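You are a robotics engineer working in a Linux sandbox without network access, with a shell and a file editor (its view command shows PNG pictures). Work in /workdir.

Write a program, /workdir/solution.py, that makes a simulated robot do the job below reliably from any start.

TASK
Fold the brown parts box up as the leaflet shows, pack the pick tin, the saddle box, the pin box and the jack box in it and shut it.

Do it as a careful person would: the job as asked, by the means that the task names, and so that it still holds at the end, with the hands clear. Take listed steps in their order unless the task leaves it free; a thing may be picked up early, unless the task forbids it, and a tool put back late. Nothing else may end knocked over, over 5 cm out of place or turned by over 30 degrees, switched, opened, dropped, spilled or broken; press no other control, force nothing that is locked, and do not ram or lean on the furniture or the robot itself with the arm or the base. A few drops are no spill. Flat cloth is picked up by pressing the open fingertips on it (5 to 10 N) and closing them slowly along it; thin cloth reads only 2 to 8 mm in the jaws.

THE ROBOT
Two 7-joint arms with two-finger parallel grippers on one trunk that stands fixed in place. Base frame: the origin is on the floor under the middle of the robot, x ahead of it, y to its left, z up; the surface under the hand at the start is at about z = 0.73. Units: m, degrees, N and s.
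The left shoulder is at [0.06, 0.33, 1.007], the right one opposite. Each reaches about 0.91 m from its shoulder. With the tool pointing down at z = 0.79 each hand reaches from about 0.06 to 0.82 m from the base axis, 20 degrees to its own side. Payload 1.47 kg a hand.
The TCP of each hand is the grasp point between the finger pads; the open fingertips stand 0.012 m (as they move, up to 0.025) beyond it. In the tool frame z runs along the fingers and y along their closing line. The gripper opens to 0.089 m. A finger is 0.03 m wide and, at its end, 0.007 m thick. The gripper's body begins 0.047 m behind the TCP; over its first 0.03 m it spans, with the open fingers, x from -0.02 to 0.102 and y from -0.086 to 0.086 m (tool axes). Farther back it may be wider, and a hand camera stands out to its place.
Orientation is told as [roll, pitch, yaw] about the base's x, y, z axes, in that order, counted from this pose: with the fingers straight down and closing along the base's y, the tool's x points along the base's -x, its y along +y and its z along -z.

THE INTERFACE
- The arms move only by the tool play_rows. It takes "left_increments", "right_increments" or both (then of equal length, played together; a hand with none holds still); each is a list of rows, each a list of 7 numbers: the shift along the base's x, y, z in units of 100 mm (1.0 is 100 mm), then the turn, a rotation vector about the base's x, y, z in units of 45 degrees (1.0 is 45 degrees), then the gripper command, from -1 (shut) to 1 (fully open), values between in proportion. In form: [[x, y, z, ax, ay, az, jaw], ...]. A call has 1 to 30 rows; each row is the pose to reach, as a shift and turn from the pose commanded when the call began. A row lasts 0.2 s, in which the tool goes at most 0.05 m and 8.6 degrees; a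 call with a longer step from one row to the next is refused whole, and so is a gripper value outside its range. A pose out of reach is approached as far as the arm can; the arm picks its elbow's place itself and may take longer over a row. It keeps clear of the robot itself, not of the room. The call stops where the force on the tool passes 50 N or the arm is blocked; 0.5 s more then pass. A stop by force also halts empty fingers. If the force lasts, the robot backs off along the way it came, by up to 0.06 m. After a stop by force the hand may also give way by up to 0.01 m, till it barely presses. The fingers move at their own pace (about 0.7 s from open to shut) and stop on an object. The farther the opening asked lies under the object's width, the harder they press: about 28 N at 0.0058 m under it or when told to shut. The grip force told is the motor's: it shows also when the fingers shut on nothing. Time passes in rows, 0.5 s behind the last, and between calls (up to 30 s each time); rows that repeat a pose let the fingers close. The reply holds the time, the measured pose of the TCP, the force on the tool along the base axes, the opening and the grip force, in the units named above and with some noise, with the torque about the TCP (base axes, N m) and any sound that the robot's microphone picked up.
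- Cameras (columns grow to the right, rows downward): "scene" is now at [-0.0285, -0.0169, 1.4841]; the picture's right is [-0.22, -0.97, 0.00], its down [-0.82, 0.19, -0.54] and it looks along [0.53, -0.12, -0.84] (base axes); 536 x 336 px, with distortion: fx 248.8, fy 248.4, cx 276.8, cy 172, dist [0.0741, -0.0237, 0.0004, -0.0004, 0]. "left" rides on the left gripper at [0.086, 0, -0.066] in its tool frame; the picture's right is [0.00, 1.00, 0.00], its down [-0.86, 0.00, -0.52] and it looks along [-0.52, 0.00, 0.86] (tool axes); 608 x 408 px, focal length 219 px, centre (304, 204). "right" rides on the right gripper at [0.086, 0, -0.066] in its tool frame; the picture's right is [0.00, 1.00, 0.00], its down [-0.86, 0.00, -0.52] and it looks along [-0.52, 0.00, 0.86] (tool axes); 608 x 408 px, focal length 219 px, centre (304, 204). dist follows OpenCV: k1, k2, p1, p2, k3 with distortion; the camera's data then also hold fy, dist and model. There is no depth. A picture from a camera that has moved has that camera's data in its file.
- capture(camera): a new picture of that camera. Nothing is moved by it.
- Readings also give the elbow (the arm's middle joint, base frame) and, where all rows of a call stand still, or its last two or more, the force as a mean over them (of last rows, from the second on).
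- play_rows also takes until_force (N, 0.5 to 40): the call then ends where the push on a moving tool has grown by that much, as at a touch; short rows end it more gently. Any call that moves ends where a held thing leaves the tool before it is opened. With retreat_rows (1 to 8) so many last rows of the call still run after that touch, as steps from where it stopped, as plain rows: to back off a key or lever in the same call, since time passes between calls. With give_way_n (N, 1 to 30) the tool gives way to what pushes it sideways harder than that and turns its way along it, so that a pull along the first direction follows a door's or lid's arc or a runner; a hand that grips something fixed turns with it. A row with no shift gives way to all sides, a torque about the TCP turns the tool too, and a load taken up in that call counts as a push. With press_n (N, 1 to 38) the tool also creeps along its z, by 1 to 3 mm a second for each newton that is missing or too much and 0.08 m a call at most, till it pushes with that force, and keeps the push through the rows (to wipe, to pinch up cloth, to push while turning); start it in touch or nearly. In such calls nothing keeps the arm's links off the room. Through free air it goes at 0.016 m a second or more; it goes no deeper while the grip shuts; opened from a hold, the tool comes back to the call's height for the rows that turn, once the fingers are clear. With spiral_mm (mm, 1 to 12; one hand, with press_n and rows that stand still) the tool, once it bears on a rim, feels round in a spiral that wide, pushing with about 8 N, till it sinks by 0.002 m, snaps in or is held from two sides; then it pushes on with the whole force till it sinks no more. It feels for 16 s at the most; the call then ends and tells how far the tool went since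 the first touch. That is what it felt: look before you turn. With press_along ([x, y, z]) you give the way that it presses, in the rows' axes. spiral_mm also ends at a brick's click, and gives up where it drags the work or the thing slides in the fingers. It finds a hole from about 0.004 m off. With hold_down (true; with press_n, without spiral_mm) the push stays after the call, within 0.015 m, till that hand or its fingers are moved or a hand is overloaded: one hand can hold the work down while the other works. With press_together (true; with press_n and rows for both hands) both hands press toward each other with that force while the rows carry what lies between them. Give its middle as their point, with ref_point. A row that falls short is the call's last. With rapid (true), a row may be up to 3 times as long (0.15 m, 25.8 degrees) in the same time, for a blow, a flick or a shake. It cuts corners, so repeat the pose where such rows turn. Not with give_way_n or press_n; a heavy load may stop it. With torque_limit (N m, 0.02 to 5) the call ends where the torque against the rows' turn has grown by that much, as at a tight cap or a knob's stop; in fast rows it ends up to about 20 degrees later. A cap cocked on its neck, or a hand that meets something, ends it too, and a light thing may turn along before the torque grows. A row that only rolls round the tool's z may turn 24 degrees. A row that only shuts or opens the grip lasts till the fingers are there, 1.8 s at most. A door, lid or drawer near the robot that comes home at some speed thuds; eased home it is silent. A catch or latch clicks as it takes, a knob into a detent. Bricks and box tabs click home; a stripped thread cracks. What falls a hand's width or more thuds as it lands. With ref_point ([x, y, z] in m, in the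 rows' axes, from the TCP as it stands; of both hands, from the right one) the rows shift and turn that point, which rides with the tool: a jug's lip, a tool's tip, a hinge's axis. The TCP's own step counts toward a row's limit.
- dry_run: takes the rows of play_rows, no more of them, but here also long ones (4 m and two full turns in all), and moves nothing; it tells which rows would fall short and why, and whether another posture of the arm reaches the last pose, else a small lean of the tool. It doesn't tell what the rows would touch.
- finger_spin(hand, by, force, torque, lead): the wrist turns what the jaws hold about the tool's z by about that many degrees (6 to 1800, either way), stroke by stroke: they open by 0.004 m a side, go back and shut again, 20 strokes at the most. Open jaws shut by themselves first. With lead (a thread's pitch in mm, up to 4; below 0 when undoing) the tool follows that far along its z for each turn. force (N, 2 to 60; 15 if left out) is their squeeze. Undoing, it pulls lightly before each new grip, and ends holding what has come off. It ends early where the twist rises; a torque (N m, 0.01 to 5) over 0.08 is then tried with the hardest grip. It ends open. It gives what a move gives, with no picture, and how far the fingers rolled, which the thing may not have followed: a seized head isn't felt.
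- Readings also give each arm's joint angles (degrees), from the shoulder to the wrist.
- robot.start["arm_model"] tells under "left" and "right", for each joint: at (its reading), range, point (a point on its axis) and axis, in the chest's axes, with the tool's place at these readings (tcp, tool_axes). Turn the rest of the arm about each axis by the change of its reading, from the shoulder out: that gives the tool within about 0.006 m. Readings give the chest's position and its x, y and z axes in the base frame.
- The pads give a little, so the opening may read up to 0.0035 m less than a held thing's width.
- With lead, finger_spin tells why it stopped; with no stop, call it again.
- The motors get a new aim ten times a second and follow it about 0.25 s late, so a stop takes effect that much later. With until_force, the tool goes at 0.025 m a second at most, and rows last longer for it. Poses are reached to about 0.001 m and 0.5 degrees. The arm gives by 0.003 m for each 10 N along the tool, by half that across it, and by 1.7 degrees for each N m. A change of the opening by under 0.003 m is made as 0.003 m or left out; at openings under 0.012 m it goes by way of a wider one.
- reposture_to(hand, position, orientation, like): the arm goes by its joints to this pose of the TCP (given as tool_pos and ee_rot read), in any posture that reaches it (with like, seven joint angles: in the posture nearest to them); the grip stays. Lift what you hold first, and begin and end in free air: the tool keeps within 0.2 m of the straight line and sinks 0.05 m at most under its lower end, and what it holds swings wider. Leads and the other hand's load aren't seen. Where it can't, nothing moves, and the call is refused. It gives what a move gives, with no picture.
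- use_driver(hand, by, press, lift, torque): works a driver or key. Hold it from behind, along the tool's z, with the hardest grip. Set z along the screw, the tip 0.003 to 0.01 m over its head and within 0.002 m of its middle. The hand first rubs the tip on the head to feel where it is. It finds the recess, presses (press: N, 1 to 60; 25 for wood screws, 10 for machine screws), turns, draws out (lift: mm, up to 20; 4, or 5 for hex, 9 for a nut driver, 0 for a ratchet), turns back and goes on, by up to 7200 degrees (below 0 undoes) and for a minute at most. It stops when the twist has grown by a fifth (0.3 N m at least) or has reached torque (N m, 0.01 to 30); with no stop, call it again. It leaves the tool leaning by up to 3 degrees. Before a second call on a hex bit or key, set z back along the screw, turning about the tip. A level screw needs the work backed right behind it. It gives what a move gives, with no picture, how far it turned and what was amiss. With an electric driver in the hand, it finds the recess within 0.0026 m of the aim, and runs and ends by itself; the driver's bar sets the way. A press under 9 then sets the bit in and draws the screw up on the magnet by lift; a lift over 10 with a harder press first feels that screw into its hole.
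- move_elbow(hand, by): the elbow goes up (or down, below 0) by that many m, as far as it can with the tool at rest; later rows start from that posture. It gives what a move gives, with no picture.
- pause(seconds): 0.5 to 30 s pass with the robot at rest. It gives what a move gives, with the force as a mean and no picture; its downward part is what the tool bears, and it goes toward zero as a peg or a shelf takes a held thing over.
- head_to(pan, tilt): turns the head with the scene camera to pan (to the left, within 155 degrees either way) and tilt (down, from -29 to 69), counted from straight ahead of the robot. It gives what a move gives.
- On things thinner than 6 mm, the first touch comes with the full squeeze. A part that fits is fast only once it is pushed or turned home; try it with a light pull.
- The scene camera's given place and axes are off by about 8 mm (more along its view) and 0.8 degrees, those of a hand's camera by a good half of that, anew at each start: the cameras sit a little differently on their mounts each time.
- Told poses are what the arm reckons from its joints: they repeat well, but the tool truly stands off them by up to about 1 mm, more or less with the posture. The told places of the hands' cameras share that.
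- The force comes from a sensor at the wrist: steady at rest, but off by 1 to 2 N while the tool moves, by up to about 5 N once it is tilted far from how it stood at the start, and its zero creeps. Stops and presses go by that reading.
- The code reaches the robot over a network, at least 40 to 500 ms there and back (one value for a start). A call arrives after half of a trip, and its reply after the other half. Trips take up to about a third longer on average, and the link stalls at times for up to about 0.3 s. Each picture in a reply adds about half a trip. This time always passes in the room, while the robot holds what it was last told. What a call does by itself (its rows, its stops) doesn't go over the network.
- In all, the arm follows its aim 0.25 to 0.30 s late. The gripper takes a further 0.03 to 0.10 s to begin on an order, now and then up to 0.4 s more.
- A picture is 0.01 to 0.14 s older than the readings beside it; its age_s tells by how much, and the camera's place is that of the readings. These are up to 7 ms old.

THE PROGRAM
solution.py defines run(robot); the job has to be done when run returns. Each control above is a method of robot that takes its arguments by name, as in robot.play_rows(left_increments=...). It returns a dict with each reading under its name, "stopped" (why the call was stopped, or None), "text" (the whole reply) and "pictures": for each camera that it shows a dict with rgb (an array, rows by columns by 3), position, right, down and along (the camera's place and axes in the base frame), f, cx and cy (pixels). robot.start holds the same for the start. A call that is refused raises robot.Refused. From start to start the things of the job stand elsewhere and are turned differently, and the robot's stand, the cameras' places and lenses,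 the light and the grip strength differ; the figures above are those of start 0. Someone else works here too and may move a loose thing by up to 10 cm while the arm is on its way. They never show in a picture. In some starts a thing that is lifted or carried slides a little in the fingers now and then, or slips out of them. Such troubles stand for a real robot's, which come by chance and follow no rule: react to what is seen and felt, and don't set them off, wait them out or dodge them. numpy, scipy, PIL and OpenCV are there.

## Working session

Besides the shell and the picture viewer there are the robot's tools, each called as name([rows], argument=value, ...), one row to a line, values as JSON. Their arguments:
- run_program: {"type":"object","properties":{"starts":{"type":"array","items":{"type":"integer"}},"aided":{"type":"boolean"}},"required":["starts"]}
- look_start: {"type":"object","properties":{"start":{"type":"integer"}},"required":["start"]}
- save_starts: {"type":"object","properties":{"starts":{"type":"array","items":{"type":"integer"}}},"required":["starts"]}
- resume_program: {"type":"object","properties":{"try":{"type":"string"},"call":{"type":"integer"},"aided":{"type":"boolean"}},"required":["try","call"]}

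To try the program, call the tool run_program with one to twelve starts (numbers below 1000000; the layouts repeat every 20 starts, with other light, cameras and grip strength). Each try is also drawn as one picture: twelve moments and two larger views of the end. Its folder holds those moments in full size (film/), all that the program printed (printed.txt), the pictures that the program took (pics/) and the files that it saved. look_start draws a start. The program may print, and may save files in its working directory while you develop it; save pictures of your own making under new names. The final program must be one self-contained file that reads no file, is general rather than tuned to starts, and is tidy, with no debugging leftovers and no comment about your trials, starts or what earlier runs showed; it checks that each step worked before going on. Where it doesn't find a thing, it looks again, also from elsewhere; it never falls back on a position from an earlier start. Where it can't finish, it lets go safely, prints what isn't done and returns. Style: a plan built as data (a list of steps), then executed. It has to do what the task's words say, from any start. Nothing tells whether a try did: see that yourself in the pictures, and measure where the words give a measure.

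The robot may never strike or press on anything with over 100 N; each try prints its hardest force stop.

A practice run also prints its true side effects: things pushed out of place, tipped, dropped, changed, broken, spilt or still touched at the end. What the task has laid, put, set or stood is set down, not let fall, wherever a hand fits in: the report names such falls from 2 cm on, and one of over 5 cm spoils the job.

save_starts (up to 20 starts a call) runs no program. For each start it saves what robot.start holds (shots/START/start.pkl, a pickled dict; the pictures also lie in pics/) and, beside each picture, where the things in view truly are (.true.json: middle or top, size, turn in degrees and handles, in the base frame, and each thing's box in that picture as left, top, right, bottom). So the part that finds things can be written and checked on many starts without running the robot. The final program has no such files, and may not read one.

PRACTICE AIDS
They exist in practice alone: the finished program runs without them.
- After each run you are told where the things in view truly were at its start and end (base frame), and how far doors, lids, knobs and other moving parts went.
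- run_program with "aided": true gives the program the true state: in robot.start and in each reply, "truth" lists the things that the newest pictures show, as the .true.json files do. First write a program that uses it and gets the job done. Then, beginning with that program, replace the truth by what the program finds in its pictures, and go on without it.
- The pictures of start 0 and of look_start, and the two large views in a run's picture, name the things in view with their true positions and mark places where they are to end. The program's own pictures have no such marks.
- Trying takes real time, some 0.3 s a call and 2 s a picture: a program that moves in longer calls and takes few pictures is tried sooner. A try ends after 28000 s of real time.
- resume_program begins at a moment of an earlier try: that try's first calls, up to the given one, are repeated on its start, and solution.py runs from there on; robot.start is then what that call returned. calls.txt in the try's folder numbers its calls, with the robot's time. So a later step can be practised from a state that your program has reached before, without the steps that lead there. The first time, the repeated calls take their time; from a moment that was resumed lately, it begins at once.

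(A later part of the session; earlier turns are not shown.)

run_program(starts=[22,24,45,26,28,29,30,34,35,36,37,38], aided=true)

```text
start 22: the program ran to its end; ended at 1073 s after 564 calls; force stops 3, the hardest at 50 N; side effects: none; picture: runs/086_start22/film.png
truly, at the start (base frame, m): brown parts box middle [0.51, 0.143, 0.732], turned 163.0 degrees; pick tin middle [0.446, -0.224, 0.738], turned -94.0 degrees; brown parts box inside top [0.51, 0.142, 0.733], turned 163.0 degrees; saddle box middle [0.641, -0.04, 0.738], turned -161.0 degrees; pin box middle [0.634, -0.183, 0.738], turned 136.0 degrees; jack box middle [0.531, -0.339, 0.739], turned -15.0 degrees; brown parts box right side middle [0.404, 0.176, 0.732], turned to -0.0 degrees (shut 90.0, open 0.0); brown parts box right back ear middle [0.377, 0.087, 0.732], turned to -0.0 degrees (shut 90.0, open 0.0); brown parts box back wall middle [0.483, 0.054, 0.732], turned to -0.1 degrees (shut 90.0, open 0.0); brown parts box lid flap middle [0.432, -0.111, 0.731], turned to -0.0 degrees (shut 90.0, open 0.0); brown parts box front wall middle [0.538, 0.233, 0.732], turned to -0.0 degrees (shut 90.0, open 0.0); brown parts box right front ear middle [0.432, 0.267, 0.732], turned to -0.0 degrees (shut 90.0, open 0.0); brown parts box right lid wing middle [0.36, -0.004, 0.731], turned to 0.0 degrees (shut 90.0, open 0.0); brown parts box lid middle [0.457, -0.031, 0.731], turned to 0.1 degrees (shut 90.0, open 0.0); brown parts box wall top middle [0.546, 0.26, 0.732], turned to 0.0 degrees (shut 90.0, open 0.0); brown parts box left side middle [0.617, 0.111, 0.732], turned to -0.0 degrees (shut 90.0, open 0.0)
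truly, at the end (base frame, m): brown parts box wall top middle [0.448, -0.099, 0.781], turned to 79.1 degrees (shut 90.0, open 0.0); folded teal t-shirt middle [0.633, 0.533, 0.761], turned -89.0 degrees; brown parts box front wall middle [0.448, -0.102, 0.756], turned to 89.5 degrees (shut 90.0, open 0.0); brown parts box inner wall middle [0.448, -0.095, 0.758], turned to 99.9 degrees (shut 90.0, open 0.0); brown parts box lid flap middle [0.448, -0.091, 0.762], turned to 87.4 degrees (shut 90.0, open 0.0); folded teal t-shirt middle [0.636, 0.537, 0.74], turned -91.0 degrees; thumb nut middle [0.608, -0.572, 0.896], turned -90.0 degrees; slide stand middle [0.393, 0.55, 0.759], turned -90.0 degrees; brown parts box lid middle [0.449, -0.026, 0.781], turned to 92.1 degrees (shut 90.0, open 0.0); brown parts box right lid wing middle [0.531, -0.03, 0.763], turned to 87.8 degrees (shut 90.0, open 0.0); brown parts box right side middle [0.535, -0.034, 0.756], turned to 89.6 degrees (shut 90.0, open 0.0); thumb nut middle [0.664, -0.572, 0.896], turned -90.0 degrees; brown parts box left lid wing middle [0.366, -0.028, 0.763], turned to 87.8 degrees (shut 90.0, open 0.0); brown parts box left side middle [0.362, -0.032, 0.756], turned to 89.7 degrees (shut 90.0, open 0.0); brass slide middle [0.509, 0.695, 0.76], turned -90.0 degrees; guitar slide middle [0.566, 0.695, 0.76], turned -90.0 degrees
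truly, parts that move: brown parts box right side turns from 90 (shut) to 0 (open) degrees: -0 at the start, -0 to 148.3 on the way, 89.6 at the end; brown parts box right back ear turns from 90 (shut) to 0 (open) degrees: -0 at the start, -27.8 to 147.7 on the way, 89.4 at the end; brown parts box back wall turns from 90 (shut) to 0 (open) degrees: -0.1 at the start, -0.1 to 90.6 on the way, 87.3 at the end; brown parts box lid flap turns from 90 (shut) to 0 (open) degrees: -0 at the start, -0 to 107.1 on the way, 87.4 at the end; brown parts box front wall turns from 90 (shut) to 0 (open) degrees: -0 at the start, -0 to 90.5 on the way, 89.5 at the end; brown parts box right front ear turns from 90 (shut) to 0 (open) degrees: -0 at the start, -27.8 to 134.9 on the way, 89.6 at the end; brown parts box right lid wing turns from 90 (shut) to 0 (open) degrees: 0 at the start, 0 to 148.6 on the way, 87.8 at the end; brown parts box lid turns from 90 (shut) to 0 (open) degrees: 0.1 at the start, -0.2 to 92.1 on the way, 92.1 at the end
raise the first side: the card is not between the fingers
raise the first side: stopped in row 17 (right hand): the force on the tool passed its limit at 50 N (the readings are from after the stop); the commanded pose is now the measured one
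raise the first side: stopped in row 23 (right hand): the force on the tool passed its limit at 50 N (the readings are from after the stop); the commanded pose is now the measured one
raise the second side: stopped in row 11 (left hand): the force on the tool passed its limit at 50 N (the readings are from after the stop); the commanded pose is now the measured one
The box is folded, packed and shut.
sim 1072 calls 564

start 24: the program ran to its end; ended at 1084 s after 518 calls; force stops 0; side effects: none; picture: runs/086_start24/film.png
truly, at the start (base frame, m): brown parts box middle [0.526, 0.233, 0.732], turned -46.0 degrees; pick tin middle [0.672, -0.031, 0.738], turned 162.0 degrees; brown parts box inside top [0.527, 0.235, 0.733], turned -46.0 degrees; saddle box middle [0.774, 0.041, 0.738], turned -88.0 degrees; pin box middle [0.665, 0.05, 0.738], turned 87.0 degrees; jack box middle [0.754, -0.162, 0.739], turned 108.0 degrees; brown parts box left side middle [0.448, 0.313, 0.732], turned to -0.0 degrees (shut 90.0, open 0.0); brown parts box left front ear middle [0.38, 0.247, 0.732], turned to -0.0 degrees (shut 90.0, open 0.0); brown parts box left back ear middle [0.516, 0.378, 0.732], turned to -0.0 degrees (shut 90.0, open 0.0); brown parts box front wall middle [0.458, 0.168, 0.732], turned to -0.0 degrees (shut 90.0, open 0.0); brown parts box wall top middle [0.438, 0.149, 0.732], turned to 0.0 degrees (shut 90.0, open 0.0); brown parts box back wall middle [0.593, 0.299, 0.732], turned to -0.1 degrees (shut 90.0, open 0.0); brown parts box inner wall middle [0.419, 0.13, 0.732], turned to 0.0 degrees (shut 90.0, open 0.0); brown parts box left lid wing middle [0.589, 0.434, 0.731], turned to 0.0 degrees (shut 90.0,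 open 0.0); brown parts box right side middle [0.603, 0.153, 0.732], turned to -0.0 degrees (shut 90.0, open 0.0); brown parts box lid middle [0.657, 0.36, 0.731], turned to 0.1 degrees (shut 90.0, open 0.0)
truly, at the end (base frame, m): thumb nut middle [0.658, -0.472, 0.896], turned -90.0 degrees; thumb nut middle [0.714, -0.472, 0.896], turned -90.0 degrees; brown parts box wall top middle [0.488, -0.102, 0.781], turned to 81.1 degrees (shut 90.0, open 0.0); brown parts box front wall middle [0.487, -0.105, 0.756], turned to 89.5 degrees (shut 90.0, open 0.0); brown parts box inner wall middle [0.488, -0.098, 0.757], turned to 98.0 degrees (shut 90.0, open 0.0); brown parts box lid flap middle [0.488, -0.094, 0.757], turned to 85.9 degrees (shut 90.0, open 0.0); brown parts box lid middle [0.488, -0.029, 0.779], turned to 93.8 degrees (shut 90.0, open 0.0); valve middle [0.686, -0.548, 0.833], turned -90.0 degrees; brown parts box right side middle [0.575, -0.037, 0.756], turned to 89.5 degrees (shut 90.0, open 0.0); brown parts box right lid wing middle [0.571, -0.032, 0.76], turned to 87.8 degrees (shut 90.0, open 0.0); valve cage middle [0.686, -0.56, 0.855], turned -90.0 degrees; folded teal t-shirt middle [0.683, 0.633, 0.761], turned -89.0 degrees; brown parts box left side middle [0.402, -0.035, 0.756], turned to 90.0 degrees (shut 90.0, open 0.0); folded teal t-shirt middle [0.686, 0.637, 0.74], turned -91.0 degrees; burnt valve middle [0.686, -0.606, 0.833], turned -90.0 degrees; slide stand middle [0.443, 0.65, 0.759], turned -90.0 degrees
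truly, parts that move: brown parts box left side turns from 90 (shut) to 0 (open) degrees: -0 at the start, -0 to 148.6 on the way, 90 at the end; brown parts box left front ear turns from 90 (shut) to 0 (open) degrees: -0 at the start, -28.5 to 139.5 on the way, 89.6 at the end; brown parts box left back ear turns from 90 (shut) to 0 (open) degrees: -0 at the start, -29 to 151.6 on the way, 89.4 at the end; brown parts box front wall turns from 90 (shut) to 0 (open) degrees: -0 at the start, -0 to 90.5 on the way, 89.5 at the end; brown parts box wall top turns from 90 (shut) to 0 (open) degrees: 0 at the start, 0 to 92.1 on the way, 81.1 at the end; brown parts box back wall turns from 90 (shut) to 0 (open) degrees: -0.1 at the start, -0.1 to 90.6 on the way, 87.6 at the end; brown parts box inner wall turns from 90 (shut) to 0 (open) degrees: 0 at the start, -2.3 to 109.8 on the way, 98 at the end; brown parts box left lid wing turns from 90 (shut) to 0 (open) degrees: 0 at the start, 0 to 146.5 on the way, 87.9 at the end
set the pin box aside: the pin box is not in the fingers
pack the saddle box: stopped in row 9 (right hand): the held thing left the tool; the commanded pose is now the measured one
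pack the saddle box: stopped in row 5 (right hand): the held thing left the tool; the commanded pose is now the measured one
The box is folded, packed and shut.
sim 1083 calls 518

start 45: the program ran to its end; ended at 1004 s after 480 calls; force stops 0; side effects: none; picture: runs/086_start45/film.png
truly, at the start (base frame, m): brown parts box middle [0.533, 0.09, 0.732], turned 129.0 degrees; pick tin middle [0.677, -0.077, 0.738], turned -44.0 degrees; brown parts box inside top [0.532, 0.089, 0.733], turned 129.0 degrees; saddle box middle [0.559, -0.241, 0.738], turned -107.0 degrees; pin box middle [0.424, -0.285, 0.738], turned 132.0 degrees; jack box middle [0.527, -0.152, 0.739], turned -133.0 degrees; brown parts box right side middle [0.464, 0.176, 0.732], turned to -0.0 degrees (shut 90.0, open 0.0); brown parts box right back ear middle [0.391, 0.118, 0.732], turned to -0.0 degrees (shut 90.0, open 0.0); brown parts box back wall middle [0.46, 0.031, 0.732], turned to -0.1 degrees (shut 90.0, open 0.0); brown parts box right front ear middle [0.537, 0.236, 0.732], turned to -0.0 degrees (shut 90.0, open 0.0); brown parts box right lid wing middle [0.326, 0.052, 0.731], turned to 0.0 degrees (shut 90.0, open 0.0); brown parts box front wall middle [0.606, 0.149, 0.732], turned to -0.0 degrees (shut 90.0, open 0.0); brown parts box lid middle [0.392, -0.025, 0.731], turned to 0.1 degrees (shut 90.0, open 0.0); brown parts box wall top middle [0.628, 0.166, 0.732], turned to 0.0 degrees (shut 90.0, open 0.0); brown parts box left lid wing middle [0.452, -0.105, 0.731], turned to 0.0 degrees (shut 90.0, open 0.0); brown parts box inner wall middle [0.649, 0.184, 0.732], turned to 0.0 degrees (shut 90.0, open 0.0)
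truly, at the end (base frame, m): folded teal t-shirt middle [0.583, 0.533, 0.761], turned -89.0 degrees; brown parts box wall top middle [0.447, -0.095, 0.781], turned to 81.0 degrees (shut 90.0, open 0.0); folded teal t-shirt middle [0.586, 0.537, 0.74], turned -91.0 degrees; brown parts box front wall middle [0.447, -0.099, 0.756], turned to 89.5 degrees (shut 90.0, open 0.0); brown parts box inner wall middle [0.447, -0.092, 0.757], turned to 98.1 degrees (shut 90.0, open 0.0); brown parts box lid flap middle [0.447, -0.087, 0.758], turned to 86.2 degrees (shut 90.0, open 0.0); thumb nut middle [0.558, -0.572, 0.896], turned -90.0 degrees; thumb nut middle [0.614, -0.572, 0.896], turned -90.0 degrees; brown parts box lid middle [0.449, -0.022, 0.779], turned to 93.5 degrees (shut 90.0, open 0.0); brown parts box right side middle [0.536, -0.032, 0.756], turned to 89.4 degrees (shut 90.0, open 0.0); brown parts box right lid wing middle [0.531, -0.027, 0.761], turned to 89.6 degrees (shut 90.0, open 0.0); slide stand middle [0.343, 0.55, 0.759], turned -90.0 degrees; brown parts box left side middle [0.362, -0.027, 0.756], turned to 89.5 degrees (shut 90.0, open 0.0); guitar slide middle [0.516, 0.695, 0.76], turned -90.0 degrees; brass slide middle [0.459, 0.695, 0.76], turned -90.0 degrees; brown parts box back wall middle [0.451, 0.041, 0.756], turned to 87.4 degrees (shut 90.0, open 0.0)
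truly, parts that move: brown parts box right side turns from 90 (shut) to 0 (open) degrees: -0 at the start, -0 to 148.4 on the way, 89.4 at the end; brown parts box right back ear turns from 90 (shut) to 0 (open) degrees: -0 at the start, -28 to 147.5 on the way, 89.4 at the end; brown parts box back wall turns from 90 (shut) to 0 (open) degrees: -0.1 at the start, -0.3 to 90.6 on the way, 87.4 at the end; brown parts box right front ear turns from 90 (shut) to 0 (open) degrees: -0 at the start, -27.8 to 135.8 on the way, 89.6 at the end; brown parts box right lid wing turns from 90 (shut) to 0 (open) degrees: 0 at the start, 0 to 156.4 on the way, 89.6 at the end; brown parts box front wall turns from 90 (shut) to 0 (open) degrees: -0 at the start, -0 to 90.5 on the way, 89.5 at the end; brown parts box lid turns from 90 (shut) to 0 (open) degrees: 0.1 at the start, -0.3 to 93.5 on the way, 93.5 at the end; brown parts box wall top turns from 90 (shut) to 0 (open) degrees: 0 at the start, 0 to 92.3 on the way, 81 at the end
The box is folded, packed and shut.
sim 1002 calls 480

start 26: the program ran to its end; ended at 1053 s after 513 calls; force stops 0; side effects: none; picture: runs/086_start26/film.png
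truly, at the start (base frame, m): brown parts box middle [0.489, 0.095, 0.732], turned -36.0 degrees; pick tin middle [0.64, -0.226, 0.738], turned 153.0 degrees; brown parts box inside top [0.49, 0.097, 0.733], turned -36.0 degrees; saddle box middle [0.458, -0.271, 0.738], turned -74.0 degrees; pin box middle [0.318, -0.098, 0.738], turned 40.0 degrees; jack box middle [0.539, -0.227, 0.739], turned 20.0 degrees; brown parts box right side middle [0.579, 0.03, 0.732], turned to -0.0 degrees (shut 90.0, open 0.0); brown parts box back wall middle [0.544, 0.171, 0.732], turned to -0.1 degrees (shut 90.0, open 0.0); brown parts box right back ear middle [0.634, 0.105, 0.732], turned to -0.0 degrees (shut 90.0, open 0.0); brown parts box front wall middle [0.434, 0.019, 0.732], turned to -0.0 degrees (shut 90.0, open 0.0); brown parts box right front ear middle [0.523, -0.047, 0.732], turned to -0.0 degrees (shut 90.0, open 0.0); brown parts box wall top middle [0.417, -0.003, 0.732], turned to 0.0 degrees (shut 90.0, open 0.0); brown parts box left side middle [0.399, 0.161, 0.732], turned to -0.0 degrees (shut 90.0, open 0.0); brown parts box lid middle [0.596, 0.242, 0.731], turned to 0.1 degrees (shut 90.0, open 0.0); brown parts box left back ear middle [0.454, 0.236, 0.732], turned to -0.0 degrees (shut 90.0, open 0.0); brown parts box right lid wing middle [0.679, 0.186, 0.731], turned to 0.0 degrees (shut 90.0, open 0.0)
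truly, at the end (base frame, m): folded teal t-shirt middle [0.533, 0.533, 0.761], turned -89.0 degrees; brown parts box wall top middle [0.45, -0.1, 0.781], turned to 78.8 degrees (shut 90.0, open 0.0); folded teal t-shirt middle [0.536, 0.537, 0.74], turned -91.0 degrees; brown parts box front wall middle [0.45, -0.103, 0.756], turned to 89.5 degrees (shut 90.0, open 0.0); brown parts box inner wall middle [0.45, -0.096, 0.758], turned to 100.2 degrees (shut 90.0, open 0.0); brown parts box lid flap middle [0.45, -0.091, 0.758], turned to 86.1 degrees (shut 90.0, open 0.0); thumb nut middle [0.508, -0.572, 0.896], turned -90.0 degrees; thumb nut middle [0.564, -0.572, 0.896], turned -90.0 degrees; brown parts box lid middle [0.451, -0.026, 0.779], turned to 93.6 degrees (shut 90.0, open 0.0); brown parts box right side middle [0.538, -0.034, 0.756], turned to 89.4 degrees (shut 90.0, open 0.0); brown parts box right lid wing middle [0.533, -0.03, 0.761], turned to 90.4 degrees (shut 90.0, open 0.0); brown parts box left side middle [0.364, -0.033, 0.756], turned to 90.0 degrees (shut 90.0, open 0.0); slide stand middle [0.293, 0.55, 0.759], turned -90.0 degrees; guitar slide middle [0.466, 0.695, 0.76], turned -90.0 degrees; brown parts box back wall middle [0.452, 0.037, 0.756], turned to 87.5 degrees (shut 90.0, open 0.0); valve middle [0.536, -0.648, 0.833], turned -90.0 degrees
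truly, parts that move: brown parts box right side turns from 90 (shut) to 0 (open) degrees: -0 at the start, -0 to 149.1 on the way, 89.4 at the end; brown parts box back wall turns from 90 (shut) to 0 (open) degrees: -0.1 at the start, -0.1 to 90.8 on the way, 87.5 at the end; brown parts box right back ear turns from 90 (shut) to 0 (open) degrees: -0 at the start, -30.8 to 147.9 on the way, 89.4 at the end; brown parts box front wall turns from 90 (shut) to 0 (open) degrees: -0 at the start, -0 to 90.5 on the way, 89.5 at the end; brown parts box right front ear turns from 90 (shut) to 0 (open) degrees: -0 at the start, -30.3 to 132.5 on the way, 89.6 at the end; brown parts box wall top turns from 90 (shut) to 0 (open) degrees: 0 at the start, 0 to 90.8 on the way, 78.8 at the end; brown parts box left side turns from 90 (shut) to 0 (open) degrees: -0 at the start, -0 to 148.5 on the way, 90 at the end; brown parts box lid turns from 90 (shut) to 0 (open) degrees: 0.1 at the start, -0.1 to 93.6 on the way, 93.6 at the end
set the saddle box aside: the saddle box is not in the fingers
The box is folded, packed and shut.
sim 1052 calls 513

start 28: the program ran to its end; ended at 1030 s after 509 calls; force stops 3, the hardest at 57 N; side effects: none; picture: runs/086_start28/film.png
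truly, at the start (base frame, m): brown parts box middle [0.365, 0.145, 0.732], turned -45.0 degrees; pick tin middle [0.482, -0.04, 0.738], turned 28.0 degrees; brown parts box inside top [0.367, 0.146, 0.733], turned -45.0 degrees; saddle box middle [0.579, -0.193, 0.738], turned -82.0 degrees; pin box middle [0.569, 0.005, 0.738], turned 90.0 degrees; jack box middle [0.352, -0.156, 0.739], turned -95.0 degrees; thumb nut middle [0.564, -0.472, 0.896], turned -90.0 degrees; thumb nut middle [0.508, -0.472, 0.896], turned -90.0 degrees; brown parts box back wall middle [0.432, 0.211, 0.732], turned to -0.1 degrees (shut 90.0, open 0.0); brown parts box right back ear middle [0.51, 0.132, 0.732], turned to -0.0 degrees (shut 90.0, open 0.0); brown parts box lid middle [0.495, 0.273, 0.731], turned to 0.1 degrees (shut 90.0, open 0.0); brown parts box right lid wing middle [0.568, 0.204, 0.731], turned to 0.0 degrees (shut 90.0, open 0.0); brown parts box right side middle [0.444, 0.066, 0.732], turned to -0.0 degrees (shut 90.0, open 0.0); brown parts box left back ear middle [0.354, 0.289, 0.732], turned to -0.0 degrees (shut 90.0, open 0.0); brown parts box left lid wing middle [0.426, 0.347, 0.731], turned to 0.0 degrees (shut 90.0, open 0.0); valve middle [0.536, -0.548, 0.833], turned -90.0 degrees
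truly, at the end (base frame, m): thumb nut middle [0.508, -0.472, 0.896], turned -90.0 degrees; thumb nut middle [0.564, -0.472, 0.896], turned -90.0 degrees; brown parts box wall top middle [0.446, -0.099, 0.781], turned to 79.9 degrees (shut 90.0, open 0.0); brown parts box front wall middle [0.446, -0.102, 0.756], turned to 89.5 degrees (shut 90.0, open 0.0); brown parts box inner wall middle [0.446, -0.095, 0.758], turned to 99.2 degrees (shut 90.0, open 0.0); brown parts box lid flap middle [0.446, -0.09, 0.759], turned to 86.4 degrees (shut 90.0, open 0.0); valve middle [0.536, -0.548, 0.833], turned -90.0 degrees; valve cage middle [0.536, -0.56, 0.855], turned -90.0 degrees; brown parts box lid middle [0.448, -0.025, 0.78], turned to 93.2 degrees (shut 90.0, open 0.0); brown parts box right lid wing middle [0.53, -0.03, 0.761], turned to 87.8 degrees (shut 90.0, open 0.0); brown parts box right side middle [0.534, -0.034, 0.756], turned to 89.6 degrees (shut 90.0, open 0.0); folded teal t-shirt middle [0.533, 0.633, 0.761], turned -89.0 degrees; valve amp middle [0.562, -0.56, 0.814], turned -90.0 degrees; folded teal t-shirt middle [0.536, 0.637, 0.74], turned -91.0 degrees; burnt valve middle [0.536, -0.606, 0.833], turned -90.0 degrees; brown parts box left lid wing middle [0.365, -0.026, 0.761], turned to 87.9 degrees (shut 90.0, open 0.0)
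truly, parts that move: brown parts box back wall turns from 90 (shut) to 0 (open) degrees: -0.1 at the start, -1.1 to 90.6 on the way, 87.4 at the end; brown parts box right back ear turns from 90 (shut) to 0 (open) degrees: -0 at the start, -34.9 to 147.9 on the way, 89.4 at the end; brown parts box lid turns from 90 (shut) to 0 (open) degrees: 0.1 at the start, -0.3 to 93.2 on the way, 93.2 at the end; brown parts box right lid wing turns from 90 (shut) to 0 (open) degrees: 0 at the start, 0 to 149.1 on the way, 87.8 at the end; brown parts box right side turns from 90 (shut) to 0 (open) degrees: -0 at the start, -0 to 150.1 on the way, 89.6 at the end; brown parts box left back ear turns from 90 (shut) to 0 (open) degrees: -0 at the start, -34.5 to 150.2 on the way, 89.4 at the end; brown parts box left lid wing turns from 90 (shut) to 0 (open) degrees: 0 at the start, 0 to 149.9 on the way, 87.9 at the end; brown parts box lid flap turns from 90 (shut) to 0 (open) degrees: -0 at the start, -0 to 107.4 on the way, 86.4 at the end
raise the second side: stopped in row 12 (right hand): the force on the tool passed its limit at 50 N (the readings are from after the stop); the commanded pose is now the measured one
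fold the right lid wing: stopped in row 7 (right hand): the force on the tool passed its limit at 57 N (the readings are from after the stop); the commanded pose is now the measured one
fold the right lid wing: stopped in row 6 (right hand): the force on the tool passed its limit at 55 N (the readings are from after the stop); the commanded pose is now the measured one
The box is folded, packed and shut.
sim 1029 calls 509

start 29: the program ran to its end; ended at 972 s after 510 calls; force stops 1, the hardest at 50 N; side effects: none; picture: runs/086_start29/film.png
truly, at the start (base frame, m): brown parts box middle [0.461, 0.208, 0.732], turned 53.0 degrees; pick tin middle [0.43, -0.11, 0.738], turned -93.0 degrees; brown parts box inside top [0.46, 0.209, 0.733], turned 53.0 degrees; saddle box middle [0.522, -0.253, 0.738], turned -178.0 degrees; pin box middle [0.74, 0.011, 0.738], turned 177.0 degrees; jack box middle [0.548, -0.08, 0.739], turned -140.0 degrees; brown parts box front wall middle [0.536, 0.151, 0.732], turned to -0.0 degrees (shut 90.0, open 0.0); brown parts box wall top middle [0.558, 0.134, 0.732], turned to 0.0 degrees (shut 90.0, open 0.0); brown parts box right front ear middle [0.604, 0.239, 0.732], turned to -0.0 degrees (shut 90.0, open 0.0); brown parts box inner wall middle [0.58, 0.118, 0.732], turned to 0.0 degrees (shut 90.0, open 0.0); brown parts box right side middle [0.528, 0.296, 0.732], turned to -0.0 degrees (shut 90.0, open 0.0); thumb nut middle [0.608, -0.522, 0.896], turned -90.0 degrees; brown parts box left front ear middle [0.47, 0.062, 0.732], turned to -0.0 degrees (shut 90.0, open 0.0); thumb nut middle [0.664, -0.522, 0.896], turned -90.0 degrees; brown parts box left side middle [0.394, 0.119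, 0.732], turned to -0.0 degrees (shut 90.0, open 0.0); brown parts box back wall middle [0.386, 0.264, 0.732], turned to -0.1 degrees (shut 90.0, open 0.0)
truly, at the end (base frame, m): thumb nut middle [0.608, -0.522, 0.896], turned -90.0 degrees; brown parts box wall top middle [0.45, -0.099, 0.781], turned to 79.9 degrees (shut 90.0, open 0.0); brown parts box front wall middle [0.45, -0.103, 0.756], turned to 89.5 degrees (shut 90.0, open 0.0); brown parts box inner wall middle [0.45, -0.096, 0.758], turned to 99.1 degrees (shut 90.0, open 0.0); thumb nut middle [0.664, -0.522, 0.896], turned -90.0 degrees; folded teal t-shirt middle [0.633, 0.583, 0.761], turned -89.0 degrees; brown parts box lid middle [0.451, -0.026, 0.778], turned to 94.3 degrees (shut 90.0, open 0.0); brown parts box right side middle [0.537, -0.034, 0.756], turned to 89.6 degrees (shut 90.0, open 0.0); brown parts box right lid wing middle [0.533, -0.03, 0.76], turned to 87.8 degrees (shut 90.0, open 0.0); folded teal t-shirt middle [0.636, 0.587, 0.74], turned -91.0 degrees; slide stand middle [0.393, 0.6, 0.759], turned -90.0 degrees; brown parts box left side middle [0.364, -0.032, 0.756], turned to 89.9 degrees (shut 90.0, open 0.0); valve middle [0.636, -0.598, 0.833], turned -90.0 degrees; valve cage middle [0.636, -0.61, 0.855], turned -90.0 degrees; brown parts box back wall middle [0.451, 0.037, 0.756], turned to 87.5 degrees (shut 90.0, open 0.0); valve amp middle [0.662, -0.61, 0.814], turned -90.0 degrees
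truly, parts that move: brown parts box front wall turns from 90 (shut) to 0 (open) degrees: -0 at the start, -0 to 90.5 on the way, 89.5 at the end; brown parts box wall top turns from 90 (shut) to 0 (open) degrees: 0 at the start, 0 to 92.2 on the way, 79.9 at the end; brown parts box right front ear turns from 90 (shut) to 0 (open) degrees: -0 at the start, -27.2 to 134.2 on the way, 89.6 at the end; brown parts box inner wall turns from 90 (shut) to 0 (open) degrees: 0 at the start, -2.6 to 109.6 on the way, 99.1 at the end; brown parts box right side turns from 90 (shut) to 0 (open) degrees: -0 at the start, -0 to 147.8 on the way, 89.6 at the end; brown parts box left front ear turns from 90 (shut) to 0 (open) degrees: -0 at the start, -27.8 to 138.3 on the way, 89.6 at the end; brown parts box left side turns from 90 (shut) to 0 (open) degrees: -0 at the start, -0 to 148.3 on the way, 89.9 at the end; brown parts box back wall turns from 90 (shut) to 0 (open) degrees: -0.1 at the start, -0.1 to 90.6 on the way, 87.5 at the end
set the pin box aside: the pin box is not in the fingers
raise the second side: stopped in row 11 (left hand): the force on the tool passed its limit at 50 N (the readings are from after the stop); the commanded pose is now the measured one
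The box is folded, packed and shut.
sim 972 calls 510

start 30: the program ran to its end; ended at 1180 s after 559 calls; force stops 1, the hardest at 50 N; side effects: none; picture: runs/086_start30/film.png
truly, at the start (base frame, m): brown parts box middle [0.527, 0.101, 0.732], turned -30.0 degrees; pick tin middle [0.631, -0.115, 0.738], turned 94.0 degrees; brown parts box inside top [0.528, 0.103, 0.733], turned -30.0 degrees; saddle box middle [0.694, -0.202, 0.738], turned -174.0 degrees; pin box middle [0.559, -0.152, 0.738], turned 62.0 degrees; jack box middle [0.761, -0.03, 0.739], turned 43.0 degrees; brown parts box left side middle [0.431, 0.157, 0.732], turned to -0.0 degrees (shut 90.0, open 0.0); brown parts box left front ear middle [0.383, 0.075, 0.732], turned to -0.0 degrees (shut 90.0, open 0.0); brown parts box left back ear middle [0.478, 0.238, 0.732], turned to -0.0 degrees (shut 90.0, open 0.0); brown parts box front wall middle [0.48, 0.02, 0.732], turned to -0.0 degrees (shut 90.0, open 0.0); brown parts box back wall middle [0.574, 0.182, 0.732], turned to -0.1 degrees (shut 90.0, open 0.0); brown parts box wall top middle [0.466, -0.004, 0.732], turned to 0.0 degrees (shut 90.0, open 0.0); brown parts box inner wall middle [0.452, -0.028, 0.732], turned to 0.0 degrees (shut 90.0, open 0.0); brown parts box right front ear middle [0.575, -0.037, 0.732], turned to -0.0 degrees (shut 90.0, open 0.0); brown parts box left lid wing middle [0.534, 0.312, 0.731], turned to 0.0 degrees (shut 90.0, open 0.0); brown parts box right side middle [0.623, 0.045, 0.732], turned to -0.0 degrees (shut 90.0, open 0.0)
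truly, at the end (base frame, m): brown parts box wall top middle [0.49, -0.102, 0.781], turned to 83.8 degrees (shut 90.0, open 0.0); brown parts box front wall middle [0.49, -0.106, 0.756], turned to 89.4 degrees (shut 90.0, open 0.0); brown parts box inner wall middle [0.491, -0.099, 0.757], turned to 95.3 degrees (shut 90.0, open 0.0); brown parts box lid flap middle [0.491, -0.094, 0.761], turned to 87.2 degrees (shut 90.0, open 0.0); folded teal t-shirt middle [0.683, 0.533, 0.761], turned -89.0 degrees; slide stand middle [0.443, 0.55, 0.759], turned -90.0 degrees; folded teal t-shirt middle [0.686, 0.537, 0.74], turned -91.0 degrees; thumb nut middle [0.658, -0.572, 0.896], turned -90.0 degrees; brown parts box lid middle [0.491, -0.029, 0.781], turned to 92.4 degrees (shut 90.0, open 0.0); brown parts box right lid wing middle [0.573, -0.032, 0.762], turned to 89.8 degrees (shut 90.0, open 0.0); brown parts box right side middle [0.577, -0.037, 0.756], turned to 89.2 degrees (shut 90.0, open 0.0); thumb nut middle [0.714, -0.572, 0.896], turned -90.0 degrees; brown parts box left lid wing middle [0.408, -0.032, 0.762], turned to 87.8 degrees (shut 90.0, open 0.0); brown parts box left side middle [0.404, -0.036, 0.756], turned to 89.4 degrees (shut 90.0, open 0.0); brass slide middle [0.559, 0.695, 0.76], turned -90.0 degrees; brown parts box back wall middle [0.491, 0.034, 0.756], turned to 87.4 degrees (shut 90.0, open 0.0)
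truly, parts that move: brown parts box left side turns from 90 (shut) to 0 (open) degrees: -0 at the start, -0 to 148.3 on the way, 89.4 at the end; brown parts box left front ear turns from 90 (shut) to 0 (open) degrees: -0 at the start, -27.8 to 139.5 on the way, 89.6 at the end; brown parts box left back ear turns from 90 (shut) to 0 (open) degrees: -0 at the start, -27.9 to 152.2 on the way, 89.4 at the end; brown parts box front wall turns from 90 (shut) to 0 (open) degrees: -0 at the start, -0 to 90.6 on the way, 89.4 at the end; brown parts box back wall turns from 90 (shut) to 0 (open) degrees: -0.1 at the start, -0.1 to 90.6 on the way, 87.4 at the end; brown parts box wall top turns from 90 (shut) to 0 (open) degrees: 0 at the start, 0 to 97 on the way, 83.8 at the end; brown parts box inner wall turns from 90 (shut) to 0 (open) degrees: 0 at the start, -2.8 to 104.9 on the way, 95.3 at the end; brown parts box right front ear turns from 90 (shut) to 0 (open) degrees: -0 at the start, -27.8 to 135.1 on the way, 89.6 at the end
raise the first side: the card is not between the fingers
raise the first side: the card is not between the fingers
raise the first side: stopped in row 18 (right hand): the force on the tool passed its limit at 50 N (the readings are from after the stop); the commanded pose is now the measured one
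The box is folded, packed and shut.
sim 1178 calls 559

start 34: the program ran to its end; ended at 1003 s after 513 calls; force stops 2, the hardest at 50 N; side effects: none; picture: runs/086_start34/film.png
truly, at the start (base frame, m): brown parts box middle [0.522, 0.193, 0.732], turned -54.0 degrees; pick tin middle [0.665, -0.071, 0.738], turned 171.0 degrees; brown parts box inside top [0.523, 0.194, 0.733], turned -54.0 degrees; saddle box middle [0.433, -0.071, 0.738], turned 131.0 degrees; pin box middle [0.636, -0.162, 0.738], turned -171.0 degrees; jack box middle [0.531, -0.032, 0.739], turned 72.0 degrees; brown parts box back wall middle [0.597, 0.249, 0.732], turned to -0.1 degrees (shut 90.0, open 0.0); brown parts box lid middle [0.669, 0.301, 0.731], turned to 0.1 degrees (shut 90.0, open 0.0); brown parts box left back ear middle [0.531, 0.338, 0.732], turned to -0.0 degrees (shut 90.0, open 0.0); brown parts box left lid wing middle [0.612, 0.384, 0.731], turned to 0.0 degrees (shut 90.0, open 0.0); brown parts box right back ear middle [0.662, 0.159, 0.732], turned to -0.0 degrees (shut 90.0, open 0.0); brown parts box right lid wing middle [0.73, 0.222, 0.731], turned to 0.0 degrees (shut 90.0, open 0.0); brown parts box lid flap middle [0.736, 0.351, 0.731], turned to -0.0 degrees (shut 90.0, open 0.0); brown parts box left side middle [0.456, 0.283, 0.732], turned to -0.0 degrees (shut 90.0, open 0.0); brown parts box right side middle [0.587, 0.104, 0.732], turned to -0.0 degrees (shut 90.0, open 0.0); brown parts box front wall middle [0.446, 0.138, 0.732], turned to -0.0 degrees (shut 90.0, open 0.0)
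truly, at the end (base frame, m): thumb nut middle [0.608, -0.522, 0.896], turned -90.0 degrees; brown parts box wall top middle [0.449, -0.101, 0.781], turned to 81.6 degrees (shut 90.0, open 0.0); brown parts box front wall middle [0.449, -0.105, 0.756], turned to 89.5 degrees (shut 90.0, open 0.0); thumb nut middle [0.664, -0.522, 0.896], turned -90.0 degrees; brown parts box inner wall middle [0.449, -0.097, 0.757], turned to 97.5 degrees (shut 90.0, open 0.0); brown parts box lid flap middle [0.449, -0.093, 0.759], turned to 86.5 degrees (shut 90.0, open 0.0); folded teal t-shirt middle [0.633, 0.583, 0.761], turned -89.0 degrees; brown parts box lid middle [0.45, -0.028, 0.78], turned to 93.1 degrees (shut 90.0, open 0.0); brown parts box right lid wing middle [0.532, -0.031, 0.761], turned to 87.8 degrees (shut 90.0, open 0.0); brown parts box right side middle [0.536, -0.036, 0.756], turned to 89.3 degrees (shut 90.0, open 0.0); folded teal t-shirt middle [0.636, 0.587, 0.74], turned -91.0 degrees; slide stand middle [0.393, 0.6, 0.759], turned -90.0 degrees; brown parts box left side middle [0.363, -0.035, 0.756], turned to 89.8 degrees (shut 90.0, open 0.0); valve middle [0.636, -0.598, 0.833], turned -90.0 degrees; valve cage middle [0.636, -0.61, 0.855], turned -90.0 degrees; brown parts box back wall middle [0.45, 0.035, 0.756], turned to 87.4 degrees (shut 90.0, open 0.0)
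truly, parts that move: brown parts box back wall turns from 90 (shut) to 0 (open) degrees: -0.1 at the start, -0.1 to 90.7 on the way, 87.4 at the end; brown parts box lid turns from 90 (shut) to 0 (open) degrees: 0.1 at the start, -0.6 to 93.1 on the way, 93.1 at the end; brown parts box left back ear turns from 90 (shut) to 0 (open) degrees: -0 at the start, -31.7 to 150.1 on the way, 89.4 at the end; brown parts box left lid wing turns from 90 (shut) to 0 (open) degrees: 0 at the start, 0 to 147.5 on the way, 87.9 at the end; brown parts box right back ear turns from 90 (shut) to 0 (open) degrees: -0 at the start, -31 to 147.6 on the way, 89.4 at the end; brown parts box right lid wing turns from 90 (shut) to 0 (open) degrees: 0 at the start, 0 to 150.2 on the way, 87.8 at the end; brown parts box lid flap turns from 90 (shut) to 0 (open) degrees: -0 at the start, -0 to 108.9 on the way, 86.5 at the end; brown parts box left side turns from 90 (shut) to 0 (open) degrees: -0 at the start, -0 to 149.3 on the way, 89.8 at the end
raise the first side: stopped in row 13 (left hand): the force on the tool passed its limit at 50 N (the readings are from after the stop); the commanded pose is now the measured one
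raise the first side: stopped in row 11 (left hand): the force on the tool passed its limit at 50 N (the readings are from after the stop); the commanded pose is now the measured one
The box is folded, packed and shut.
sim 1002 calls 513

start 35: the program ran to its end; ended at 1228 s after 530 calls; force stops 0; side effects: none; picture: runs/086_start35/film.png
truly, at the start (base frame, m): brown parts box middle [0.505, 0.256, 0.732], turned 100.0 degrees; pick tin middle [0.461, -0.046, 0.738], turned 50.0 degrees; brown parts box inside top [0.503, 0.256, 0.733], turned 100.0 degrees; saddle box middle [0.54, -0.148, 0.738], turned 51.0 degrees; pin box middle [0.633, -0.023, 0.738], turned -57.0 degrees; jack box middle [0.678, -0.144, 0.739], turned 80.0 degrees; brown parts box back wall middle [0.413, 0.24, 0.732], turned to -0.1 degrees (shut 90.0, open 0.0); brown parts box lid middle [0.325, 0.226, 0.731], turned to 0.1 degrees (shut 90.0, open 0.0); brown parts box right back ear middle [0.395, 0.35, 0.732], turned to -0.0 degrees (shut 90.0, open 0.0); brown parts box right lid wing middle [0.306, 0.324, 0.731], turned to 0.0 degrees (shut 90.0, open 0.0); brown parts box left back ear middle [0.432, 0.131, 0.732], turned to -0.0 degrees (shut 90.0, open 0.0); brown parts box left lid wing middle [0.339, 0.126, 0.731], turned to 0.0 degrees (shut 90.0, open 0.0); brown parts box right side middle [0.487, 0.366, 0.732], turned to -0.0 degrees (shut 90.0, open 0.0); brown parts box lid flap middle [0.243, 0.212, 0.731], turned to -0.0 degrees (shut 90.0, open 0.0); brown parts box left side middle [0.523, 0.146, 0.732], turned to -0.0 degrees (shut 90.0, open 0.0); brown parts box front wall middle [0.598, 0.272, 0.732], turned to -0.0 degrees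 (shut 90.0, open 0.0)
truly, at the end (base frame, m): thumb nut middle [0.558, -0.422, 0.896], turned -90.0 degrees; valve middle [0.586, -0.498, 0.833], turned -90.0 degrees; valve cage middle [0.587, -0.51, 0.855], turned -90.0 degrees; brown parts box wall top middle [0.442, -0.107, 0.781], turned to 79.9 degrees (shut 90.0, open 0.0); brown parts box front wall middle [0.442, -0.11, 0.756], turned to 89.6 degrees (shut 90.0, open 0.0); brown parts box inner wall middle [0.442, -0.103, 0.758], turned to 99.7 degrees (shut 90.0, open 0.0); brown parts box lid flap middle [0.442, -0.099, 0.758], turned to 85.4 degrees (shut 90.0, open 0.0); burnt valve middle [0.586, -0.556, 0.833], turned -90.0 degrees; valve amp middle [0.612, -0.51, 0.814], turned -90.0 degrees; brown parts box lid middle [0.444, -0.034, 0.779], turned to 93.7 degrees (shut 90.0, open 0.0); brown parts box right side middle [0.53, -0.043, 0.756], turned to 89.5 degrees (shut 90.0, open 0.0); thumb nut middle [0.558, -0.598, 0.896], turned -90.0 degrees; brown parts box right lid wing middle [0.526, -0.039, 0.761], turned to 87.8 degrees (shut 90.0, open 0.0); thumb nut middle [0.614, -0.598, 0.896], turned -90.0 degrees; brown parts box left side middle [0.357, -0.039, 0.756], turned to 90.2 degrees (shut 90.0, open 0.0); folded teal t-shirt middle [0.583, 0.683, 0.761], turned -89.0 degrees
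truly, parts that move: brown parts box back wall turns from 90 (shut) to 0 (open) degrees: -0.1 at the start, -0.3 to 90.6 on the way, 87.5 at the end; brown parts box lid turns from 90 (shut) to 0 (open) degrees: 0.1 at the start, -0.1 to 93.8 on the way, 93.7 at the end; brown parts box right back ear turns from 90 (shut) to 0 (open) degrees: -0 at the start, -29.1 to 146.5 on the way, 89.4 at the end; brown parts box right lid wing turns from 90 (shut) to 0 (open) degrees: 0 at the start, 0 to 150.4 on the way, 87.8 at the end; brown parts box left back ear turns from 90 (shut) to 0 (open) degrees: -0 at the start, -29 to 151.9 on the way, 89.4 at the end; brown parts box left lid wing turns from 90 (shut) to 0 (open) degrees: 0 at the start, 0 to 147.9 on the way, 87.9 at the end; brown parts box right side turns from 90 (shut) to 0 (open) degrees: -0 at the start, -0 to 148.7 on the way, 89.5 at the end; brown parts box lid flap turns from 90 (shut) to 0 (open) degrees: -0 at the start, -0 to 109.3 on the way, 85.4 at the end
The box is folded, packed and shut.
sim 1226 calls 530

start 36: the program ran to its end; ended at 1113 s after 522 calls; force stops 0; side effects: none; picture: runs/086_start36/film.png
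truly, at the start (base frame, m): brown parts box middle [0.48, 0.164, 0.732], turned 112.0 degrees; pick tin middle [0.42, -0.188, 0.738], turned 47.0 degrees; brown parts box inside top [0.478, 0.163, 0.733], turned 112.0 degrees; saddle box middle [0.596, -0.101, 0.738], turned -77.0 degrees; pin box middle [0.539, -0.222, 0.738], turned -3.0 degrees; jack box middle [0.471, -0.107, 0.739], turned -159.0 degrees; brown parts box back wall middle [0.393, 0.129, 0.732], turned to -0.1 degrees (shut 90.0, open 0.0); brown parts box left side middle [0.521, 0.061, 0.732], turned to -0.0 degrees (shut 90.0, open 0.0); brown parts box left back ear middle [0.435, 0.026, 0.732], turned to -0.0 degrees (shut 90.0, open 0.0); brown parts box right side middle [0.438, 0.267, 0.732], turned to -0.0 degrees (shut 90.0, open 0.0); brown parts box right back ear middle [0.352, 0.232, 0.732], turned to -0.0 degrees (shut 90.0, open 0.0); brown parts box lid middle [0.311, 0.096, 0.731], turned to 0.1 degrees (shut 90.0, open 0.0); brown parts box front wall middle [0.567, 0.199, 0.732], turned to -0.0 degrees (shut 90.0, open 0.0); brown parts box left lid wing middle [0.346, 0.002, 0.731], turned to 0.0 degrees (shut 90.0, open 0.0); brown parts box wall top middle [0.592, 0.21, 0.732], turned to 0.0 degrees (shut 90.0, open 0.0); brown parts box left front ear middle [0.609, 0.097, 0.732], turned to -0.0 degrees (shut 90.0, open 0.0)
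truly, at the end (base frame, m): thumb nut middle [0.558, -0.522, 0.896], turned -90.0 degrees; thumb nut middle [0.614, -0.522, 0.896], turned -90.0 degrees; brown parts box wall top middle [0.45, -0.1, 0.781], turned to 81.4 degrees (shut 90.0, open 0.0); brown parts box front wall middle [0.451, -0.104, 0.756], turned to 89.5 degrees (shut 90.0, open 0.0); brown parts box inner wall middle [0.45, -0.097, 0.757], turned to 97.7 degrees (shut 90.0, open 0.0); brown parts box lid flap middle [0.45, -0.092, 0.759], turned to 86.5 degrees (shut 90.0, open 0.0); folded teal t-shirt middle [0.583, 0.583, 0.761], turned -89.0 degrees; folded teal t-shirt middle [0.586, 0.587, 0.74], turned -91.0 degrees; brown parts box lid middle [0.45, -0.027, 0.78], turned to 93.1 degrees (shut 90.0, open 0.0); brown parts box right lid wing middle [0.533, -0.03, 0.761], turned to 87.8 degrees (shut 90.0, open 0.0); brown parts box right side middle [0.537, -0.034, 0.756], turned to 89.4 degrees (shut 90.0, open 0.0); valve middle [0.586, -0.598, 0.833], turned -90.0 degrees; valve cage middle [0.586, -0.61, 0.855], turned -90.0 degrees; brown parts box left lid wing middle [0.368, -0.03, 0.761], turned to 87.8 degrees (shut 90.0, open 0.0); brown parts box left side middle [0.364, -0.035, 0.756], turned to 89.7 degrees (shut 90.0, open 0.0); slide stand middle [0.343, 0.6, 0.759], turned -90.0 degrees
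truly, parts that move: brown parts box back wall turns from 90 (shut) to 0 (open) degrees: -0.1 at the start, -0.1 to 90.6 on the way, 87.4 at the end; brown parts box left side turns from 90 (shut) to 0 (open) degrees: -0 at the start, -0 to 148.4 on the way, 89.7 at the end; brown parts box left back ear turns from 90 (shut) to 0 (open) degrees: -0 at the start, -28.1 to 149.8 on the way, 89.4 at the end; brown parts box right side turns from 90 (shut) to 0 (open) degrees: -0 at the start, -0 to 148.6 on the way, 89.4 at the end; brown parts box right back ear turns from 90 (shut) to 0 (open) degrees: -0 at the start, -29 to 147 on the way, 89.4 at the end; brown parts box lid turns from 90 (shut) to 0 (open) degrees: 0.1 at the start, -0.6 to 93.1 on the way, 93.1 at the end; brown parts box front wall turns from 90 (shut) to 0 (open) degrees: -0 at the start, -0 to 90.5 on the way, 89.5 at the end; brown parts box left lid wing turns from 90 (shut) to 0 (open) degrees: 0 at the start, 0 to 149.4 on the way, 87.8 at the end
set the pin box aside: stopped in row 6 (right hand): the held thing left the tool; the commanded pose is now the measured one
set the pin box aside: stopped in row 9 (right hand): the held thing left the tool; the commanded pose is now the measured one
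set the pick tin aside: stopped in row 5 (right hand): the force on the tool changed by as much as was asked; the commanded pose now lies on the row's line, as far along as the tool got
pack the saddle box: stopped in row 5 (right hand): the force on the tool changed by as much as was asked; the commanded pose now lies on the row's line, as far along as the tool got
pack the saddle box: stopped in row 5 (right hand): the force on the tool changed by as much as was asked; the commanded pose now lies on the row's line, as far along as the tool got
pack the saddle box: stopped in row 5 (right hand): the force on the tool changed by as much as was asked; the commanded pose now lies on the row's line, as far along as the tool got
pack the saddle box: stopped in row 8 (right hand): the held thing left the tool; the commanded pose is now the measured one
The box is folded, packed and shut.
sim 1112 calls 522

start 37: the program ran to its end; ended at 1000 s after 480 calls; force stops 0; side effects: none; picture: runs/086_start37/film.png
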